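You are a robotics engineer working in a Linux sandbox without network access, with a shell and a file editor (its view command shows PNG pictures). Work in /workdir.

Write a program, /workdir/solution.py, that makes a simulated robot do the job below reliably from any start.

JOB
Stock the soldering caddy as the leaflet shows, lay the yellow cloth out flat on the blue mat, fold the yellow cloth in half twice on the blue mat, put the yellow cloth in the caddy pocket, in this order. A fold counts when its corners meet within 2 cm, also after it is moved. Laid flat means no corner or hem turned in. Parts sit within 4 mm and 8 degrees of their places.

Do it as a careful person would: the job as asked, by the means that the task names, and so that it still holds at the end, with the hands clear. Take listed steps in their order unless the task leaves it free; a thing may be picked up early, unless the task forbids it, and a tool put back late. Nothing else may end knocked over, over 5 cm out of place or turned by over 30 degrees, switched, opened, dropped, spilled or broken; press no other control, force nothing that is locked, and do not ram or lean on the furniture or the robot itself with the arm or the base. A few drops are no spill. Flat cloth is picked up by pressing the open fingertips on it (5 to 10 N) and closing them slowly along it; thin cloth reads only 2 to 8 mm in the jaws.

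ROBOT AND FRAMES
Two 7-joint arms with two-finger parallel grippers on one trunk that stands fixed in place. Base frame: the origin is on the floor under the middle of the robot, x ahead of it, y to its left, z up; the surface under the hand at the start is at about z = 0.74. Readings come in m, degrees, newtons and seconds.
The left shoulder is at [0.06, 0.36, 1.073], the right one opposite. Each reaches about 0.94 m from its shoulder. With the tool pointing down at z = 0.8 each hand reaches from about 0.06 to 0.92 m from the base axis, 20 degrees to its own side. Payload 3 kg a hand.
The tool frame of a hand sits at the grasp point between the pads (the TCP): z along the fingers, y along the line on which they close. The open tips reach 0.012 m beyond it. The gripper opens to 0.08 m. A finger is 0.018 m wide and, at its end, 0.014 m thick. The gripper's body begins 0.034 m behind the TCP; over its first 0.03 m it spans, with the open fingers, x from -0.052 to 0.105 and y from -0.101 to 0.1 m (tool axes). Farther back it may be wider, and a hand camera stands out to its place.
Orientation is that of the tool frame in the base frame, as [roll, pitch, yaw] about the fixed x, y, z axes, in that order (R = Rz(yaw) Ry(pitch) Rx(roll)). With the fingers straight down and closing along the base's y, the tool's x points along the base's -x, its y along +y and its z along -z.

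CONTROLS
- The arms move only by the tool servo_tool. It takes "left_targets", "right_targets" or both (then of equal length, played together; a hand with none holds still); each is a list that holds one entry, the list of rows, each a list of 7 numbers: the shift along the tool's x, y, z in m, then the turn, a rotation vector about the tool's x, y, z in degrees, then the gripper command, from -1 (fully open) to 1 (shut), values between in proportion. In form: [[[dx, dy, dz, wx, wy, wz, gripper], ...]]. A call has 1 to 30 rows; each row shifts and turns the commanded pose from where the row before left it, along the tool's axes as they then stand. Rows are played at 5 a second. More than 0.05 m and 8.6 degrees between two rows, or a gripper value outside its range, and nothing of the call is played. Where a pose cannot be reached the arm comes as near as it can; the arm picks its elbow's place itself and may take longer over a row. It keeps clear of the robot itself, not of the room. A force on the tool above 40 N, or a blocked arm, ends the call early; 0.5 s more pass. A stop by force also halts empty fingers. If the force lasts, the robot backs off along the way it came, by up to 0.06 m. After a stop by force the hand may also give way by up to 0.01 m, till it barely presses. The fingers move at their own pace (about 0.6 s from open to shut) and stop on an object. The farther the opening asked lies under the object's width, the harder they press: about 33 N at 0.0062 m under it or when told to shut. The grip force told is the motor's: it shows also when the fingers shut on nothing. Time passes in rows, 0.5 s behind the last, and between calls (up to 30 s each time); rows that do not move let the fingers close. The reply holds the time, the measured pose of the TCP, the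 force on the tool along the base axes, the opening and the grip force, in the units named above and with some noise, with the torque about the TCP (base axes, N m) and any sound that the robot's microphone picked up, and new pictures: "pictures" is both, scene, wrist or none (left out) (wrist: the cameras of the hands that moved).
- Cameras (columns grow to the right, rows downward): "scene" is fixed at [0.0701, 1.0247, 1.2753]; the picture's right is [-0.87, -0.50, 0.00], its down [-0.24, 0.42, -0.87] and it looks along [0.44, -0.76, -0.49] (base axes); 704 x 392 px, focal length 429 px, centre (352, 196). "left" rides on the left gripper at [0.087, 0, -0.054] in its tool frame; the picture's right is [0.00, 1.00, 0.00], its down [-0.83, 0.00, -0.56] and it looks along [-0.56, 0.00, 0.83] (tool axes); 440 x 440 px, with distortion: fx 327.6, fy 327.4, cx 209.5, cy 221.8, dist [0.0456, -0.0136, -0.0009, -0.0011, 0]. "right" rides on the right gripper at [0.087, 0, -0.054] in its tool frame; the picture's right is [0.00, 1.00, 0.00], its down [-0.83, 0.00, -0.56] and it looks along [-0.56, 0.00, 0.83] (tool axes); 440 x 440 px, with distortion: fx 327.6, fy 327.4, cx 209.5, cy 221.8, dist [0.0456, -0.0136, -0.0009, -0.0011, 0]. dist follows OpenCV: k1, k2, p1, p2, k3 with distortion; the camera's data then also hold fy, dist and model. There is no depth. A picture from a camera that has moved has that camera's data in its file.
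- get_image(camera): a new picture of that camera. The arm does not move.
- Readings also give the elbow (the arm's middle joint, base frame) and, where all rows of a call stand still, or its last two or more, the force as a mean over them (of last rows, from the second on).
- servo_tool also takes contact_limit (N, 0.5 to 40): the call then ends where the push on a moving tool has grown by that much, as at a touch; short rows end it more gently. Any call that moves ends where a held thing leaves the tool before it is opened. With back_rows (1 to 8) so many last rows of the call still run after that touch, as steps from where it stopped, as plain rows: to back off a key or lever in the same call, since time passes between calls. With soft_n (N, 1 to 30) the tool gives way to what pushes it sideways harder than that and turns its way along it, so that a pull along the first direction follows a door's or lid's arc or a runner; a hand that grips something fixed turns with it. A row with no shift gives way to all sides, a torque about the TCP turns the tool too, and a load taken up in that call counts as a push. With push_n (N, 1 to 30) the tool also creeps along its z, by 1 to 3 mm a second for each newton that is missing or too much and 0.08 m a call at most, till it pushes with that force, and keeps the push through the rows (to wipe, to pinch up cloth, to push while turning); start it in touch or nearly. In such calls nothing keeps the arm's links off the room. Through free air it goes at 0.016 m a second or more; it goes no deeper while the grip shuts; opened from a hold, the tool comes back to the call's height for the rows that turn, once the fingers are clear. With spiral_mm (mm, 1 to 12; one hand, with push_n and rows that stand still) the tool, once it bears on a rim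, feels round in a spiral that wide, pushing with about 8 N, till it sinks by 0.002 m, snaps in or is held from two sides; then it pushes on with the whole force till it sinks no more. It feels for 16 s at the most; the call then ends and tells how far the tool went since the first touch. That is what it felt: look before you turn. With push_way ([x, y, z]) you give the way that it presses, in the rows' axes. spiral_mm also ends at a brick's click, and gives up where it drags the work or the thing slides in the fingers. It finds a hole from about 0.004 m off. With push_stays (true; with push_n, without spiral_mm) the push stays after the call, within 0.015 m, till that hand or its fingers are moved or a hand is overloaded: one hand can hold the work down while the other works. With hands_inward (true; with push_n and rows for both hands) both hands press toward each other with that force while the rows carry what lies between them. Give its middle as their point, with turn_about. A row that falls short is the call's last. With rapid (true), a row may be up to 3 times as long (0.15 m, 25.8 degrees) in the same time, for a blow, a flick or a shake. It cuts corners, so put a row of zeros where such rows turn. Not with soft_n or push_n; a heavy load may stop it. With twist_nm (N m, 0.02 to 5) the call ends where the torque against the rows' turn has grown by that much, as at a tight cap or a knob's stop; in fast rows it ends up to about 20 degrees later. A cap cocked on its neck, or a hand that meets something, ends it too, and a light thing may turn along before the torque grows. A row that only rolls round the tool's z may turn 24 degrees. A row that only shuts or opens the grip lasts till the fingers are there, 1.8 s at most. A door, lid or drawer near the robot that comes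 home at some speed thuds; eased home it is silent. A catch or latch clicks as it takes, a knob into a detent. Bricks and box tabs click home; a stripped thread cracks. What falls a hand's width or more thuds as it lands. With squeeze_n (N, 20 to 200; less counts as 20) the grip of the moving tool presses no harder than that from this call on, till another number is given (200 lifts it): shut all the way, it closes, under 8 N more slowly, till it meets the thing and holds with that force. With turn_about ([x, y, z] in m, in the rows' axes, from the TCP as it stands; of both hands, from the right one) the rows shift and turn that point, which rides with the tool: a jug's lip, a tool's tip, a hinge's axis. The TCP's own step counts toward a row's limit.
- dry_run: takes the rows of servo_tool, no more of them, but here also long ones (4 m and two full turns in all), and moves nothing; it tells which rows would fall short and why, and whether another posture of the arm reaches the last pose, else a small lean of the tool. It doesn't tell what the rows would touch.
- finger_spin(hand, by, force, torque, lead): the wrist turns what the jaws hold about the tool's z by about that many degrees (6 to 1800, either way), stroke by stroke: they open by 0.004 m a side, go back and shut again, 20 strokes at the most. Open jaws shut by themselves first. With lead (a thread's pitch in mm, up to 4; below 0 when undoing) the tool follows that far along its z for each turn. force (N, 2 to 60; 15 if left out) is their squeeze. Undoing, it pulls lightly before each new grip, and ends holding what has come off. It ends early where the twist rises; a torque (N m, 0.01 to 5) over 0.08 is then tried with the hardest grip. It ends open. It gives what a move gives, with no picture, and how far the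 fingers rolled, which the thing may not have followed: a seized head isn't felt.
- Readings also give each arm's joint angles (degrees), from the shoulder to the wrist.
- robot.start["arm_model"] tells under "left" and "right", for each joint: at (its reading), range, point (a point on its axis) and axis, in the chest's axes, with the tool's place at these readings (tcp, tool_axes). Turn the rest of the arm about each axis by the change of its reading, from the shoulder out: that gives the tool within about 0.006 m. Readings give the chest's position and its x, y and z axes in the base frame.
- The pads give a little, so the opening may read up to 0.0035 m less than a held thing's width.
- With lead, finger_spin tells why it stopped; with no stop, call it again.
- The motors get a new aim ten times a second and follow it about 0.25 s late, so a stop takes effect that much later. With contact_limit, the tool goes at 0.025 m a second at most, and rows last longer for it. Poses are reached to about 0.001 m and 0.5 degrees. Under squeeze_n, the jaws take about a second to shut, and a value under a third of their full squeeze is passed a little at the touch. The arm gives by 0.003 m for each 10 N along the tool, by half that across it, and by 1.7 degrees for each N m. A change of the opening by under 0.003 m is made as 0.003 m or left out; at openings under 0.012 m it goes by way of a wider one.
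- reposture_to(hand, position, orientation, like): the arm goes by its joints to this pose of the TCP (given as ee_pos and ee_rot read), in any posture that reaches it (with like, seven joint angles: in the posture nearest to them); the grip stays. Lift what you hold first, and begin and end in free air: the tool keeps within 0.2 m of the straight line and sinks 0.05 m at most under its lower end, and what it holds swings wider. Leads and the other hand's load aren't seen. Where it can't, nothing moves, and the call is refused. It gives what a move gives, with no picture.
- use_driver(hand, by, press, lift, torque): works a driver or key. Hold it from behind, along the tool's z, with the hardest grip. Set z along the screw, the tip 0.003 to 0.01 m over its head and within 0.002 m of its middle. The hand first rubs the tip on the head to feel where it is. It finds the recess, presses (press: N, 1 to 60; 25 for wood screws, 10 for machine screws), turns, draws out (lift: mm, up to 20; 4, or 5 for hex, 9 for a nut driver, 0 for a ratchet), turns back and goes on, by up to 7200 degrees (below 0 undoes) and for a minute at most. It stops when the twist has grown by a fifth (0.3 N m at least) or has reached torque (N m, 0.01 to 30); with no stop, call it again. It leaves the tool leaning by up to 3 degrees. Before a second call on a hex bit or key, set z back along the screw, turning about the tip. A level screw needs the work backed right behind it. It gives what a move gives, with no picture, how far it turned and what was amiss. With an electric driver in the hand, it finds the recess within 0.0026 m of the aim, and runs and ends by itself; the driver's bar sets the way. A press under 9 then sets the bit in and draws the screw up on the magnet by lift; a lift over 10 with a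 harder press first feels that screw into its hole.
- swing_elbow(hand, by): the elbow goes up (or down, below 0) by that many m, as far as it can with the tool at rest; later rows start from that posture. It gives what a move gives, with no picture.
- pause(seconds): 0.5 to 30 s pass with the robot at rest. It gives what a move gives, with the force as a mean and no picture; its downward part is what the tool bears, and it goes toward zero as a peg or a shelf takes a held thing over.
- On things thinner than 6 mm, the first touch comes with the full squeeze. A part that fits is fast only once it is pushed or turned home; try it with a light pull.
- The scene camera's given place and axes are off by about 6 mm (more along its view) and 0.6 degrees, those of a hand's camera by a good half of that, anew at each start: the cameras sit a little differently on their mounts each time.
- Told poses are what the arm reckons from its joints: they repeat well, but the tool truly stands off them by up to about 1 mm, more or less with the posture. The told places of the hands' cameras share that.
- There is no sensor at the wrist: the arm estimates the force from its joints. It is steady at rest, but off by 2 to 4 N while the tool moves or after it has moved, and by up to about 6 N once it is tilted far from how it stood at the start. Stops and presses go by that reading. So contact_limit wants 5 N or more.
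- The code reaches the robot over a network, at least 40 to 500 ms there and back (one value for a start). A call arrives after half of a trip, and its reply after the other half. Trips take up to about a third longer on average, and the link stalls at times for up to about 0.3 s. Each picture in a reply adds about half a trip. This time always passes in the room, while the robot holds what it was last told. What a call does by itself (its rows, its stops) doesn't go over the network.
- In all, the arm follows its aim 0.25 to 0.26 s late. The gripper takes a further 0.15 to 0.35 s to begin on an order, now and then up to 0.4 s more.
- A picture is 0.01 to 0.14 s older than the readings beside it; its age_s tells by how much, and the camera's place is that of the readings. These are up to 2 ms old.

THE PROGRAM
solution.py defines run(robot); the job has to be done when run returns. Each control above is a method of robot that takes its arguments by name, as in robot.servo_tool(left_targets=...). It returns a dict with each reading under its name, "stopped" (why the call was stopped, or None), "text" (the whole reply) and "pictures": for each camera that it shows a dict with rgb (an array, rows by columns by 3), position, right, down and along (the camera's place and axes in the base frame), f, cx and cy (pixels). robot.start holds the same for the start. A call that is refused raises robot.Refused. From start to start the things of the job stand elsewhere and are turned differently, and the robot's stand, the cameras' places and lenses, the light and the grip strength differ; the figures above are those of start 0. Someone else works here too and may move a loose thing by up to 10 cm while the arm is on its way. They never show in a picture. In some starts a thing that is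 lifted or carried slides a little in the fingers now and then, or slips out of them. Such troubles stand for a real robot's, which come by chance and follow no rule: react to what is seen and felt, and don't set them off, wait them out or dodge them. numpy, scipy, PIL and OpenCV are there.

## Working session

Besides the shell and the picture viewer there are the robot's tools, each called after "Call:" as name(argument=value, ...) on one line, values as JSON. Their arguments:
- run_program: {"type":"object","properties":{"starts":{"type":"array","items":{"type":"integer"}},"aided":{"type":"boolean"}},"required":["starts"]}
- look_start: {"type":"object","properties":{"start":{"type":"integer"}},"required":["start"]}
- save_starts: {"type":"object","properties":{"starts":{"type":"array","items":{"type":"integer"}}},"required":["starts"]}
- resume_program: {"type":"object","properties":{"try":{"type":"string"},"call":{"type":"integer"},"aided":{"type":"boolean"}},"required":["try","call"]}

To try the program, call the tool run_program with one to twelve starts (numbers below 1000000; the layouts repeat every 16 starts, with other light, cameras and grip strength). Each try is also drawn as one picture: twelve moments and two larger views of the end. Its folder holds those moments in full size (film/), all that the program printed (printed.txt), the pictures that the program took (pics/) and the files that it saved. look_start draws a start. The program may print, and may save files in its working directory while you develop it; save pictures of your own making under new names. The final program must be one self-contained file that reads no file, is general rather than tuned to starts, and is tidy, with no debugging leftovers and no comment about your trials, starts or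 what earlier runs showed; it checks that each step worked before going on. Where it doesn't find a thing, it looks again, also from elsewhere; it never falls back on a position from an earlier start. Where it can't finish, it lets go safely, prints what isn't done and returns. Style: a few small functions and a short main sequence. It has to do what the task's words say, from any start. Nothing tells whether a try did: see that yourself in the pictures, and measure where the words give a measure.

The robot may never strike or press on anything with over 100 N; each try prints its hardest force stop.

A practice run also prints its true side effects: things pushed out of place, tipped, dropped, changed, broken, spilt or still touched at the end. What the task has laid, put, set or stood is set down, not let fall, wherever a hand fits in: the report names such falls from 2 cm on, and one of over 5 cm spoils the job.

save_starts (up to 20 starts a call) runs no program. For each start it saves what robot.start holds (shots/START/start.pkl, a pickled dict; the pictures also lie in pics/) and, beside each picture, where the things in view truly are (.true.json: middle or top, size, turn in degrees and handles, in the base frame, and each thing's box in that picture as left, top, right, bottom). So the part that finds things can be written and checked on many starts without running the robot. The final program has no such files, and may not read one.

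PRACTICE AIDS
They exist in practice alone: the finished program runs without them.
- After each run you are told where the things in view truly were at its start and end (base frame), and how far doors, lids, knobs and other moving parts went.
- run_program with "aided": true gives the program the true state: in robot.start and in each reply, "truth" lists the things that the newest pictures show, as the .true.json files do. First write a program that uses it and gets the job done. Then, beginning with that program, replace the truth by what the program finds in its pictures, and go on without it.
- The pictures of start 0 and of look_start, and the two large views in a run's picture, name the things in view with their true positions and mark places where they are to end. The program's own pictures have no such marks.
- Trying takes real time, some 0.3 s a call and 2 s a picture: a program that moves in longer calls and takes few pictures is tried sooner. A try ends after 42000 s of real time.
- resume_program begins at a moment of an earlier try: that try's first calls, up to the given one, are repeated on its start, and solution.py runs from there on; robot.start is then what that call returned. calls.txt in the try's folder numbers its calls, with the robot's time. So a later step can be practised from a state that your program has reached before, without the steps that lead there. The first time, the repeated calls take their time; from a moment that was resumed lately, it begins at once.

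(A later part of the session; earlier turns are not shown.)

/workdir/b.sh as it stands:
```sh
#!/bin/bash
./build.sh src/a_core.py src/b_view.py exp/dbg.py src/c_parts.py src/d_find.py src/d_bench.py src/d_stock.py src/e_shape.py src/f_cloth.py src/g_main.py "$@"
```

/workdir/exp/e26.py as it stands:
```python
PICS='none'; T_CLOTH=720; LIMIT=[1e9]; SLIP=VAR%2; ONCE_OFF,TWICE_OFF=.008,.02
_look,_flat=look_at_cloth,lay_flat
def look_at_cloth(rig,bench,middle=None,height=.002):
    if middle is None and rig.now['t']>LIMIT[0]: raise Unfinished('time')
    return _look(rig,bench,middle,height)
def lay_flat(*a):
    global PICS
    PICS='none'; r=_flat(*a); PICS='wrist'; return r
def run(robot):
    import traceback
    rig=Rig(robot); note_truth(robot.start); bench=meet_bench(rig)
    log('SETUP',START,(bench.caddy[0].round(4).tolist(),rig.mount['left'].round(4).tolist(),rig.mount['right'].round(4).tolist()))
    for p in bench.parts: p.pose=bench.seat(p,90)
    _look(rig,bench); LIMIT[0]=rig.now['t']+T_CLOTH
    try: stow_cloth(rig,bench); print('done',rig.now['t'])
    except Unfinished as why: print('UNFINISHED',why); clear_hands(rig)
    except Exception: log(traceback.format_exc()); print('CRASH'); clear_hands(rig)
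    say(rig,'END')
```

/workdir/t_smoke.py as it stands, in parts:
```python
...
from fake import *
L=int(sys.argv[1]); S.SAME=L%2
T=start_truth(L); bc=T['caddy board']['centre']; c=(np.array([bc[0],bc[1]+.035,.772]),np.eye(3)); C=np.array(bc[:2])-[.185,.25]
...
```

```bash
cd /workdir && cat src/a_core.py && sed -i 's/S.corners_of(\*place\[0\],.295,.295)/S.corners_of(*place,.295,.295)/' t_smoke.py && ./b.sh exp/e26.py && (timeout 280 python3 t_smoke.py 1 | tail -50)
```

```text
import itertools

import cv2
import numpy as np
from scipy import ndimage
from scipy.optimize import least_squares
from scipy.spatial import ConvexHull
from scipy.spatial.transform import Rotation

HANDS = ("left", "right")
SHOULDER = {"left": np.array([0.06, 0.36, 1.073]), "right": np.array([0.06, -0.36, 1.073])}
LENS = np.array([0.087, 0.0, -0.054])
UP = np.array([0.0, 0.0, 1.0])
DOWN = np.diag([-1.0, 1.0, -1.0])
MAT = 0.74


class Unfinished(Exception):
    """The job can't be taken any further."""


# ---------------------------------------------------------------- geometry

def unit(v):
    return np.asarray(v, float) / max(np.linalg.norm(v), 1e-12)


def norm(v):
    return np.linalg.norm(v, axis=-1)


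def turn(axis, degrees):
    return Rotation.from_rotvec(unit(axis) * degrees, degrees=True).as_matrix()


def swing(a, b):
    """The least turn that takes one unit vector to another."""
    return turn(np.cross(a, b), np.degrees(np.arctan2(norm(np.cross(a, b)), a @ b)))


def heading(v):
    return np.degrees(np.arctan2(v[1], v[0]))


def toward(degrees):
    return np.array([np.cos(np.radians(degrees)), np.sin(np.radians(degrees))])


def across(v):
    """The level vector a quarter turn to the left of v."""
    return np.array([-v[1], v[0]])


def nearest(angle, to, period=360):
    return to + (angle - to + period / 2) % period - period / 2


def above(xy, height):
    return np.array([xy[0], xy[1], MAT + height])


def compose(a, b):
    """A pose given in the axes of another; a pose is a place and axes."""
    return a[0] + a[1] @ b[0], a[1] @ b[1]


def inverse(pose):
    return -pose[0] @ pose[1], pose[1].T


def shifted(pose, x):
    return pose[0] + x[:3], Rotation.from_rotvec(x[3:]).as_matrix() @ pose[1]


def placed(points, pose):
    return pose[0] + points @ pose[1].T


def raised(pose, by):
    return pose[0] + UP * by, pose[1]


def angle_between(R, S):
    return np.degrees(Rotation.from_matrix(S.T @ R).magnitude())


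def tool(yaw=0.0, pitch=0.0):
    """Fingers down and turned by yaw; a pitch above 0 swings the tips to the camera's side."""
    return turn(UP, yaw) @ turn([0, 1, 0], pitch) @ DOWN


def leaned(R, way, degrees):
    """R with the fingertips swung toward a level direction."""
    return turn([way[1], -way[0], 0], degrees) @ R


def easy_yaw(hand, p):
    """The yaw at which the last wrist joint is in the middle of its range."""
    return heading(p[:2] - SHOULDER[hand][:2]) + (-45 if hand == "left" else 45)


def reach_left(hand, p, R=DOWN):
    """How far inside the arm's reach a pose lies (below 0: outside)."""
    wrist = p - 0.21 * R[:, 2] - SHOULDER[hand]
    return min(0.718 - np.hypot(norm(wrist[:2]) - 0.088, wrist[2]), norm(wrist[:2]) - 0.315)


def in_reach(hand, p, R):
    """The pose, leaned as little as the arm needs to get there."""
    out = unit(p[:2] - SHOULDER[hand][:2])
    tries = (leaned(R, out, lean) for lean in sorted(range(-40, 42, 2), key=abs))
    return p, next((S for S in tries if reach_left(hand, p, S) > 0.004), R)


def tip_depth(R, opening):
    """How far the fingertips reach below the TCP."""
    return abs(R[2]) @ [0.009, opening / 2 + 0.014, 0.012]


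def box(low, high):
    return np.array(list(itertools.product(*zip(low, high))), float)


def circle(radius, z):
    return np.c_[toward(np.arange(0, 360, 10)).T * radius, np.full(36, z)]


def fingers(opening):
    """The corners of both fingers in the tool's axes."""
    side = [(0, 0.012), (0.014, 0.012), (0.027, -0.016), (0.027, -0.034), (0, -0.034)]
    return np.array([[(x, s * (opening / 2 + y), z) for y, z in side for x in (-0.01, 0.01)] for s in (1, -1)])


PALM = [box((-0.023, -0.102, -0.045), (0.023, 0.102, -0.034)), box((-0.03, -0.102, -0.11), (0.03, 0.102, -0.045)),
        box((-0.052, -0.017, -0.088), (0, 0.017, -0.046)), box((0, -0.016, -0.085), (0.116, 0.016, -0.048)),
        np.r_[circle(0.05, -0.27)[::3], circle(0.05, -0.1)[::3]]]


def forearm(hand, p, R):
    """Where the elbow and the wrist are when the elbow is up."""
    shoulder, z = SHOULDER[hand], R[:, 2]
    top = p - 0.21 * z
    wrist = top - 0.088 * unit(top - shoulder - (top - shoulder) @ z * z)
    way, far = unit(wrist - shoulder), norm(wrist - shoulder)
    part = (far ** 2 + 0.327 ** 2 - 0.393 ** 2) / (2 * far)
    return shoulder + part * way + np.sqrt(max(0.327 ** 2 - part ** 2, 0)) * unit(UP - way[2] * way), wrist


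def wrist_bend(hand, p, R):
    """The angle between forearm and tool; the wrist flails where it is small."""
    elbow, wrist = forearm(hand, p, R)
    return np.degrees(np.arccos(unit(wrist - elbow) @ R[:, 2]))


def arm_balls(hand, p, R):
    """Balls (middles, radii) that cover the forearm and the hand."""
    body = np.array([[0, 0, -0.21], [0, 0, -0.15], [0, 0.07, -0.07], [0, -0.07, -0.07], [-0.02, 0, -0.07], [0.095, 0, -0.067]])
    return np.r_[np.linspace(*forearm(hand, p, R), 7), placed(body, (p, R))], np.array([0.06] * 8 + [0.05, 0.032, 0.032, 0.032, 0.022])


def arms_apart(left, right):
    """The clearance between the arms at two poses."""
    (a, r), (b, s) = arm_balls("left", *left), arm_balls("right", *right)
    return (norm(a[:, None] - b) - r[:, None] - s).min()


# ---------------------------------------------------------------- moving

def split(hand, p, R):
    """A pose as place, lean and yaw, in which straight paths stay clear of the wrist's limits."""
    axis = np.cross(-UP, R[:, 2])
    lean = unit(axis) * np.degrees(np.arctan2(norm(axis), -R[2, 2]))
    flat = Rotation.from_rotvec(-lean, degrees=True).as_matrix() @ R @ DOWN
    return np.r_[p, lean[:2], nearest(heading(flat[:, 0]), easy_yaw(hand, p))]


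def join(a):
    return a[:3], Rotation.from_rotvec([a[3], a[4], 0], degrees=True).as_matrix() @ tool(a[5])


class Rig:
    """The robot, moved by poses in the base frame."""

    def __init__(self, robot):
        self.robot, self.now = robot, robot.start
        self.opening = {hand: min(self.width(hand), 0.08) for hand in HANDS}
        self.mount = {hand: np.zeros(6) for hand in HANDS}
        self.keep_off = lambda p, R: p

    def pose(self, hand):
        angles = self.now[hand + "_ee_rot"]
        return np.array(self.now[hand + "_ee_pos"]), Rotation.from_euler("xyz", angles, degrees=True).as_matrix()

    def width(self, hand):
        return self.now[hand + "_grip_width"]

    def view(self, hand):
        reply = self.robot.get_image(camera=hand)
        note_truth(reply)  #DEV
        p, R = self.pose(hand)
        return View(reply["pictures"][hand], self.mount[hand], p + fingers(self.width(hand)) @ R.T)

    def rows(self, hand, track):
        (p, R), rows = self.pose(hand), []
        for q, S, opening in track:
            spin = Rotation.from_matrix(R.T @ S).as_rotvec(degrees=True)
            rows.append([float(v) for v in (*R.T @ (q - p), *spin, np.clip(1 - opening / 0.04, -1, 1))])
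            p, R = q, S
        return [rows]

    def rows_done(self, tracks):
        """How far a call for both hands got; it ends at a row that falls short."""
        off = sum(np.array([norm(p - self.pose(h)[0]) + angle_between(R, self.pose(h)[1]) / 1000 for p, R, _ in track[:30]])
                  for h, track in tracks.items())
        if off[-1] > 0.012: log("  ENDED", self.now["t"], len(off) - np.argmin(off[::-1]), len(off), off.min())  #DEV
        return len(off) - (np.argmin(off[::-1]) if off[-1] > 0.012 else 0)

    def play(self, tracks, **options):
        """Plays one (place, axes, opening) per row and hand; tells why it was stopped, if it was."""
        for call in range(10):
            if not all(self.is_at(h, *track[0][:2], 0.0499, 8.5) for h, track in tracks.items()):
                bridge = self.steps({h: track[:1] for h, track in tracks.items()}, 0.2)
                tracks = {h: [*bridge[h], *track[1:]] for h, track in tracks.items()}
                log("  LAG", self.now["t"], len(bridge[next(iter(bridge))]))  #DEV
            self.now = self.robot.servo_tool(**{h + "_targets": self.rows(h, track[:30]) for h, track in tracks.items()}, **options)
            done = self.rows_done(tracks) if len(tracks) > 1 and not self.now["stopped"] and "push_n" not in options else 30
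            self.opening.update({h: track[:done][-1][2] for h, track in tracks.items()})
            tracks = {h: track[done:] for h, track in tracks.items()}
            note_truth(self.now)  #DEV
            if self.now["stopped"]: log("  STOP", self.now["t"], self.now["stopped"][:150])  #DEV
            if self.now["stopped"] or not any(tracks.values()):
                break
        return self.now["stopped"]

    def steps(self, ways, speed):
        """Rows through each hand's goals (place, axes or None[, opening]), the hands keeping step."""
        at = {h: np.r_[split(h, *self.pose(h)), self.opening[h]] for h in ways}
        tracks = {h: [] for h in ways}
        for goals in zip(*ways.values()):
            to = {h: np.r_[np.r_[g[0], at[h][3:6]] if g[1] is None else split(h, *g[:2]), g[2] if g[2:] else at[h][6]]
                  for h, g in zip(ways, goals)}
            steps = max(max(norm((to[h] - at[h])[:3]) * 5 / speed, norm((to[h] - at[h])[3:6]) / 7 - 0.01, 1) for h in ways)
            for s, h in itertools.product(np.linspace(0, 1, int(np.ceil(steps)) + 1)[1:], ways):
                a = at[h] + s * (to[h] - at[h])
                tracks[h].append((*join(a), a[6]))
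            at = to
        return tracks

    def tracks(self, ways, speed):
        """The steps through the goals, bent round what is in the way."""
        return self.steps({h: [(self.keep_off(p, R), R, opening) for p, R, opening in track]
                           for h, track in self.steps(ways, speed).items()}, 0.245)

    def move(self, ways, speed=0.2, **options):
        return self.play(self.tracks(ways, speed), **options)

    def is_at(self, hand, p, R, gap=0.003, degrees=1.5):
        q, S = self.pose(hand)
        return norm(q - p) < gap and angle_between(R, S) < degrees

    def go(self, ways, speed=0.24):
        """Moves through free air and makes up for what fell short; tells whether the hands got there."""
        ends = {h: [track[-1]] for h, track in self.tracks(ways, speed).items()}
        for attempt in range(3):
            if self.move(ends if attempt else ways, speed):
                return False
            if all(self.is_at(h, *ends[h][0][:2]) for h in ends):
                return True
            log("  SHORT", self.now["t"], {h: np.round(split(h, *self.pose(h)) - split(h, *ends[h][0][:2]), 3).tolist() for h in ends})  #DEV
        return False

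    def can_reach(self, ways):
        """Whether the arms get through the goals, each other and their own limits counted."""
        tracks = {h: track[(len(track) - 1) % 4::4] for h, track in self.tracks(ways, 0.24).items()}
        try:
            text = self.robot.dry_run(**{h + "_targets": self.rows(h, track[-30:]) for h, track in tracks.items()})["text"]
        except self.robot.Refused as why:
            log("  REFUSED", why)  #DEV
            return False
        if "every row is in reach" not in text: log("  dry", text[:400].replace("\n", " "))  #DEV
        return "every row is in reach" in text

    def unwind(self, hand, goal=None):
        """Brings an elbow that has swung aside back up, or a stuck arm to its goal; the hand must be in free air."""
        angles, (p, R) = self.now[hand + "_joint angles"], goal or self.pose(hand)
        if abs(angles[2]) < 25 and (abs(angles[4]) < 25 or R[2, 2] > -0.95) and self.is_at(hand, p, R, 0.02, 8):
            return
        side, out = 1 if hand == "right" else -1, heading(p[:2] - SHOULDER[hand][:2])
        like = [side * out, 0, 0, 120, 0, 60, side * (out - split(hand, p, R)[5])]
        try:
            self.now = self.robot.reposture_to(hand=hand, position=p.tolist(), like=[float(a) for a in like],
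                                               orientation=Rotation.from_matrix(R).as_euler("xyz", degrees=True).tolist())
            log("  unwind", hand, angles, self.now[hand + "_joint angles"])  #DEV
        except self.robot.Refused as why:
            log("  unwind refused", why)  #DEV
            pass

    def travel(self, hand, p, R):
        """Takes the empty hand to a pose high over the bench, keeping it off its shoulder."""
        here, out = self.pose(hand)[0], self.pose(hand)[0] - SHOULDER[hand]
        clear = here + np.r_[unit(out[:2]) * max(0.42 - norm(out[:2]), 0), max(MAT + 0.16 - here[2], 0)]
        self.go({hand: [(clear, None)] * bool(norm(clear - here) > 0.01) + [(p, R, 0.08)]})
        self.unwind(hand, (p, R))

    def lift(self, hands, height):
        """Takes the hands straight up to at least this height over the mat."""
        self.move({h: [(np.maximum(self.pose(h)[0], [-9, -9, MAT + height]), None)] for h in hands})


1934 solution.py
done 432.0
178 432.0
, 1.1, -2.4] missing [1.0, 1.0, 1.0, 1.0] 0.986
  strip margins [0.146, 0.108, 0.049, 0.093, 0.067]
  hem lacks 0.004
  hem lacks -0.0005
pinched HemRidge 2 stretch [0.17 0.13] t 171.9 real 3 | l [0.4899, -0.1512, 0.7651] F [0.0, -0.1, 0.1] w 0.004 | r [0.5847, -0.2251, 0.7676] F [0.0, 0.0, 0.1] w 0.004
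tightened 0.120 to 0.130 t 177.3 real 3 | l [0.7075, -0.0227, 0.9] F [0.0, -0.1, 0.1] w 0.004 | r [0.7726, -0.1355, 0.9001] F [0.0, 0.0, 0.1] w 0.004
  folded? [-1.4, -1.7, -1.5, -2.3] missing [1.0, 1.0, 1.0, 1.0] 0.974
  stack margins [0.185, 0.093, 0.039, 0.118, 0.088]
pinched Pinch 4 stretch [0.18 0.09] t 206.2 real 4 | l [0.5304, -0.1268, 0.774] F [0.0, -0.1, 0.1] w 0.004 | r [0.594, -0.2369, 0.7758] F [0.0, 0.0, 0.1] w 0.004
  pocket room [0.012400000356137753, 0.014999999664723873]
  inside 0.0888
  folded? [22.9, -5.6, 22.5, -5.4] missing [1.0, 1.0, 1.0, 1.0] 1.108
  fetch back
pinched Ridge 4 stretch [0.21] t 240.5 real 4 | r [0.5327, 0.1251, 0.783] F [0.0, 0.0, 0.1] w 0.004
  plan 2.8185 left [[0.6507, -0.0482], [0.6507, -0.3122]] 0.144
pinched Pinch 1 stretch [0.22 0.09] t 268.6 real 4 | l [0.6142, -0.0482, 0.7644] F [0.0, -0.1, 0.1] w 0.004 | r [0.6142, -0.3122, 0.7644] F [0.0, 0.0, 0.1] w 0.004
tightened 0.264 to 0.284 t 274.4 real 5 | l [0.6155, -0.0291, 1.042] F [0.0, -0.1, 0.1] w 0.004 | r [0.6794, -0.3059, 1.042] F [0.0, 0.0, 0.1] w 0.004
  laid flipped True
lip grip t 307.0 real 5 | l [0.3885, -0.0882, 0.7552] F [0.0, -0.1, 0.1] w 0.004 | r [0.4499, -0.3526, 0.7552] F [0.0, 0.0, 0.1] w 0.004
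  ridge margins [0.136, 0.042, 0.27, 0.067, 0.018]
AIM off [0.1, 0.2] len [295.0, 295.0] z [5.0, 5.0, 5.0, 5.0] w 0.044 open 1
pinched Ridge 1 stretch [0.16 0.06] t 337.1 real 5 | l [0.5209, -0.0634, 0.763] F [0.0, -0.1, 0.1] w 0.004 | r [0.5795, -0.317, 0.7649] F [0.0, 0.0, 0.1] w 0.004
tightened 0.260 to 0.280 t 343.1 real 5 | l [0.5209, 0.0028, 0.8975] F [0.0, -0.1, 0.1] w 0.004 | r [0.3483, -0.2181, 0.8994] F [0.0, 0.0, 0.1] w 0.004
  folded? [0.5, -2.1, 1.1, -2.4] missing [1.0, 1.0, 1.0, 1.0] 0.986
  strip margins [0.146, 0.108, 0.049, 0.093, 0.067]
  hem lacks 0.004
  hem lacks -0.0005
pinched HemRidge 2 stretch [0.17 0.13] t 380.2 real 5 | l [0.4899, -0.1512, 0.7651] F [0.0, -0.1, 0.1] w 0.004 | r [0.5847, -0.2251, 0.7676] F [0.0, 0.0, 0.1] w 0.004
tightened 0.120 to 0.130 t 385.6 real 5 | l [0.7075, -0.0227, 0.9] F [0.0, -0.1, 0.1] w 0.004 | r [0.7726, -0.1355, 0.9001] F [0.0, 0.0, 0.1] w 0.004
  folded? [-1.4, -1.7, -1.5, -2.3] missing [1.0, 1.0, 1.0, 1.0] 0.974
  stack margins [0.185, 0.093, 0.039, 0.118, 0.088]
pinched Pinch 4 stretch [0.18 0.09] t 414.5 real 5 | l [0.5304, -0.1268, 0.774] F [0.0, -0.1, 0.1] w 0.004 | r [0.594, -0.2369, 0.7758] F [0.0, 0.0, 0.1] w 0.004
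  pocket room [0.012400000356137753, 0.014999999664723873]
  inside 0.0749
  folded? [-6.1, -6.4, -6.3, -6.0] missing [1.0, 1.0, 1.0, 1.0] 0.914
END t 432.0 real 6 | l [0.53, 0.44, 1.02] F [0.0, -0.1, 0.1] w 0.08 | r [0.5428, 0.1492, 1.0295] F [0.0, 0.0, 0.1] w 0.08
```

```bash
cd /workdir && sed -i 's/^L=int(sys.argv\[1\]); S.SAME=L%2/L=int(sys.argv[1]); S.SLIP=L%2/' t_smoke.py && (timeout 280 python3 t_smoke.py 3 | grep -E "regrip|pull|eased|done|CRASH|Trace|Error|first" | head -30); cp solution.py exp/sol_043.py
```

```text
done 476.3
first grip t 407.0 real 4 | l [0.4331, -0.2436, 0.7651] F [-0.1, 0.0, 0.0] w 0.004 | r [0.5318, -0.3128, 0.7676] F [0.0, -0.2, 0.0] w 0.004
regripped t 409.9 real 4 | l [0.4446, -0.2516, 0.7666] F [-0.1, 0.0, 0.0] w 0.004 | r [0.5318, -0.3128, 0.7676] F [0.0, -0.2, 0.0] w 0.004
pull t 416.6 real 4 | l [0.6602, -0.1674, 0.9] F [-0.1, 0.0, 0.0] w 0.004 | r [0.72, -0.2709, 0.9001] F [0.0, -0.2, 0.0] w 0.004
pull t 417.9 real 4 | l [0.6594, -0.1661, 0.9] F [-0.1, 0.0, 0.0] w 0.004 | r [0.7207, -0.2722, 0.9001] F [0.0, -0.2, 0.0] w 0.004
pull t 419.2 real 4 | l [0.6587, -0.1648, 0.9] F [-0.1, 0.0, 0.0] w 0.004 | r [0.7215, -0.2735, 0.9001] F [0.0, -0.2, 0.0] w 0.004
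pull t 420.5 real 4 | l [0.6579, -0.1635, 0.9] F [-0.1, 0.0, 0.0] w 0.004 | r [0.7222, -0.2748, 0.9001] F [0.0, -0.2, 0.0] w 0.004
pull t 421.8 real 4 | l [0.6572, -0.1622, 0.9] F [-0.1, 0.0, 0.0] w 0.004 | r [0.723, -0.2761, 0.9001] F [0.0, -0.2, 0.0] w 0.004
pull t 423.1 real 4 | l [0.6564, -0.1609, 0.9] F [-0.1, 0.0, 0.0] w 0.004 | r [0.7237, -0.2774, 0.9001] F [0.0, -0.2, 0.0] w 0.004
pull t 424.4 real 4 | l [0.6557, -0.1596, 0.9] F [-0.1, 0.0, 0.0] w 0.004 | r [0.7245, -0.2787, 0.9001] F [0.0, -0.2, 0.0] w 0.004
pull t 425.7 real 4 | l [0.6549, -0.1583, 0.9] F [-0.1, 0.0, 0.0] w 0.004 | r [0.7252, -0.28, 0.9001] F [0.0, -0.2, 0.0] w 0.004
pull t 427.0 real 4 | l [0.6542, -0.157, 0.9] F [-0.1, 0.0, 0.0] w 0.004 | r [0.726, -0.2813, 0.9001] F [0.0, -0.2, 0.0] w 0.004
eased t 428.5 real 4 | l [0.6562, -0.1604, 0.9] F [-0.1, 0.0, 0.0] w 0.004 | r [0.724, -0.2778, 0.9001] F [0.0, -0.2, 0.0] w 0.004
```

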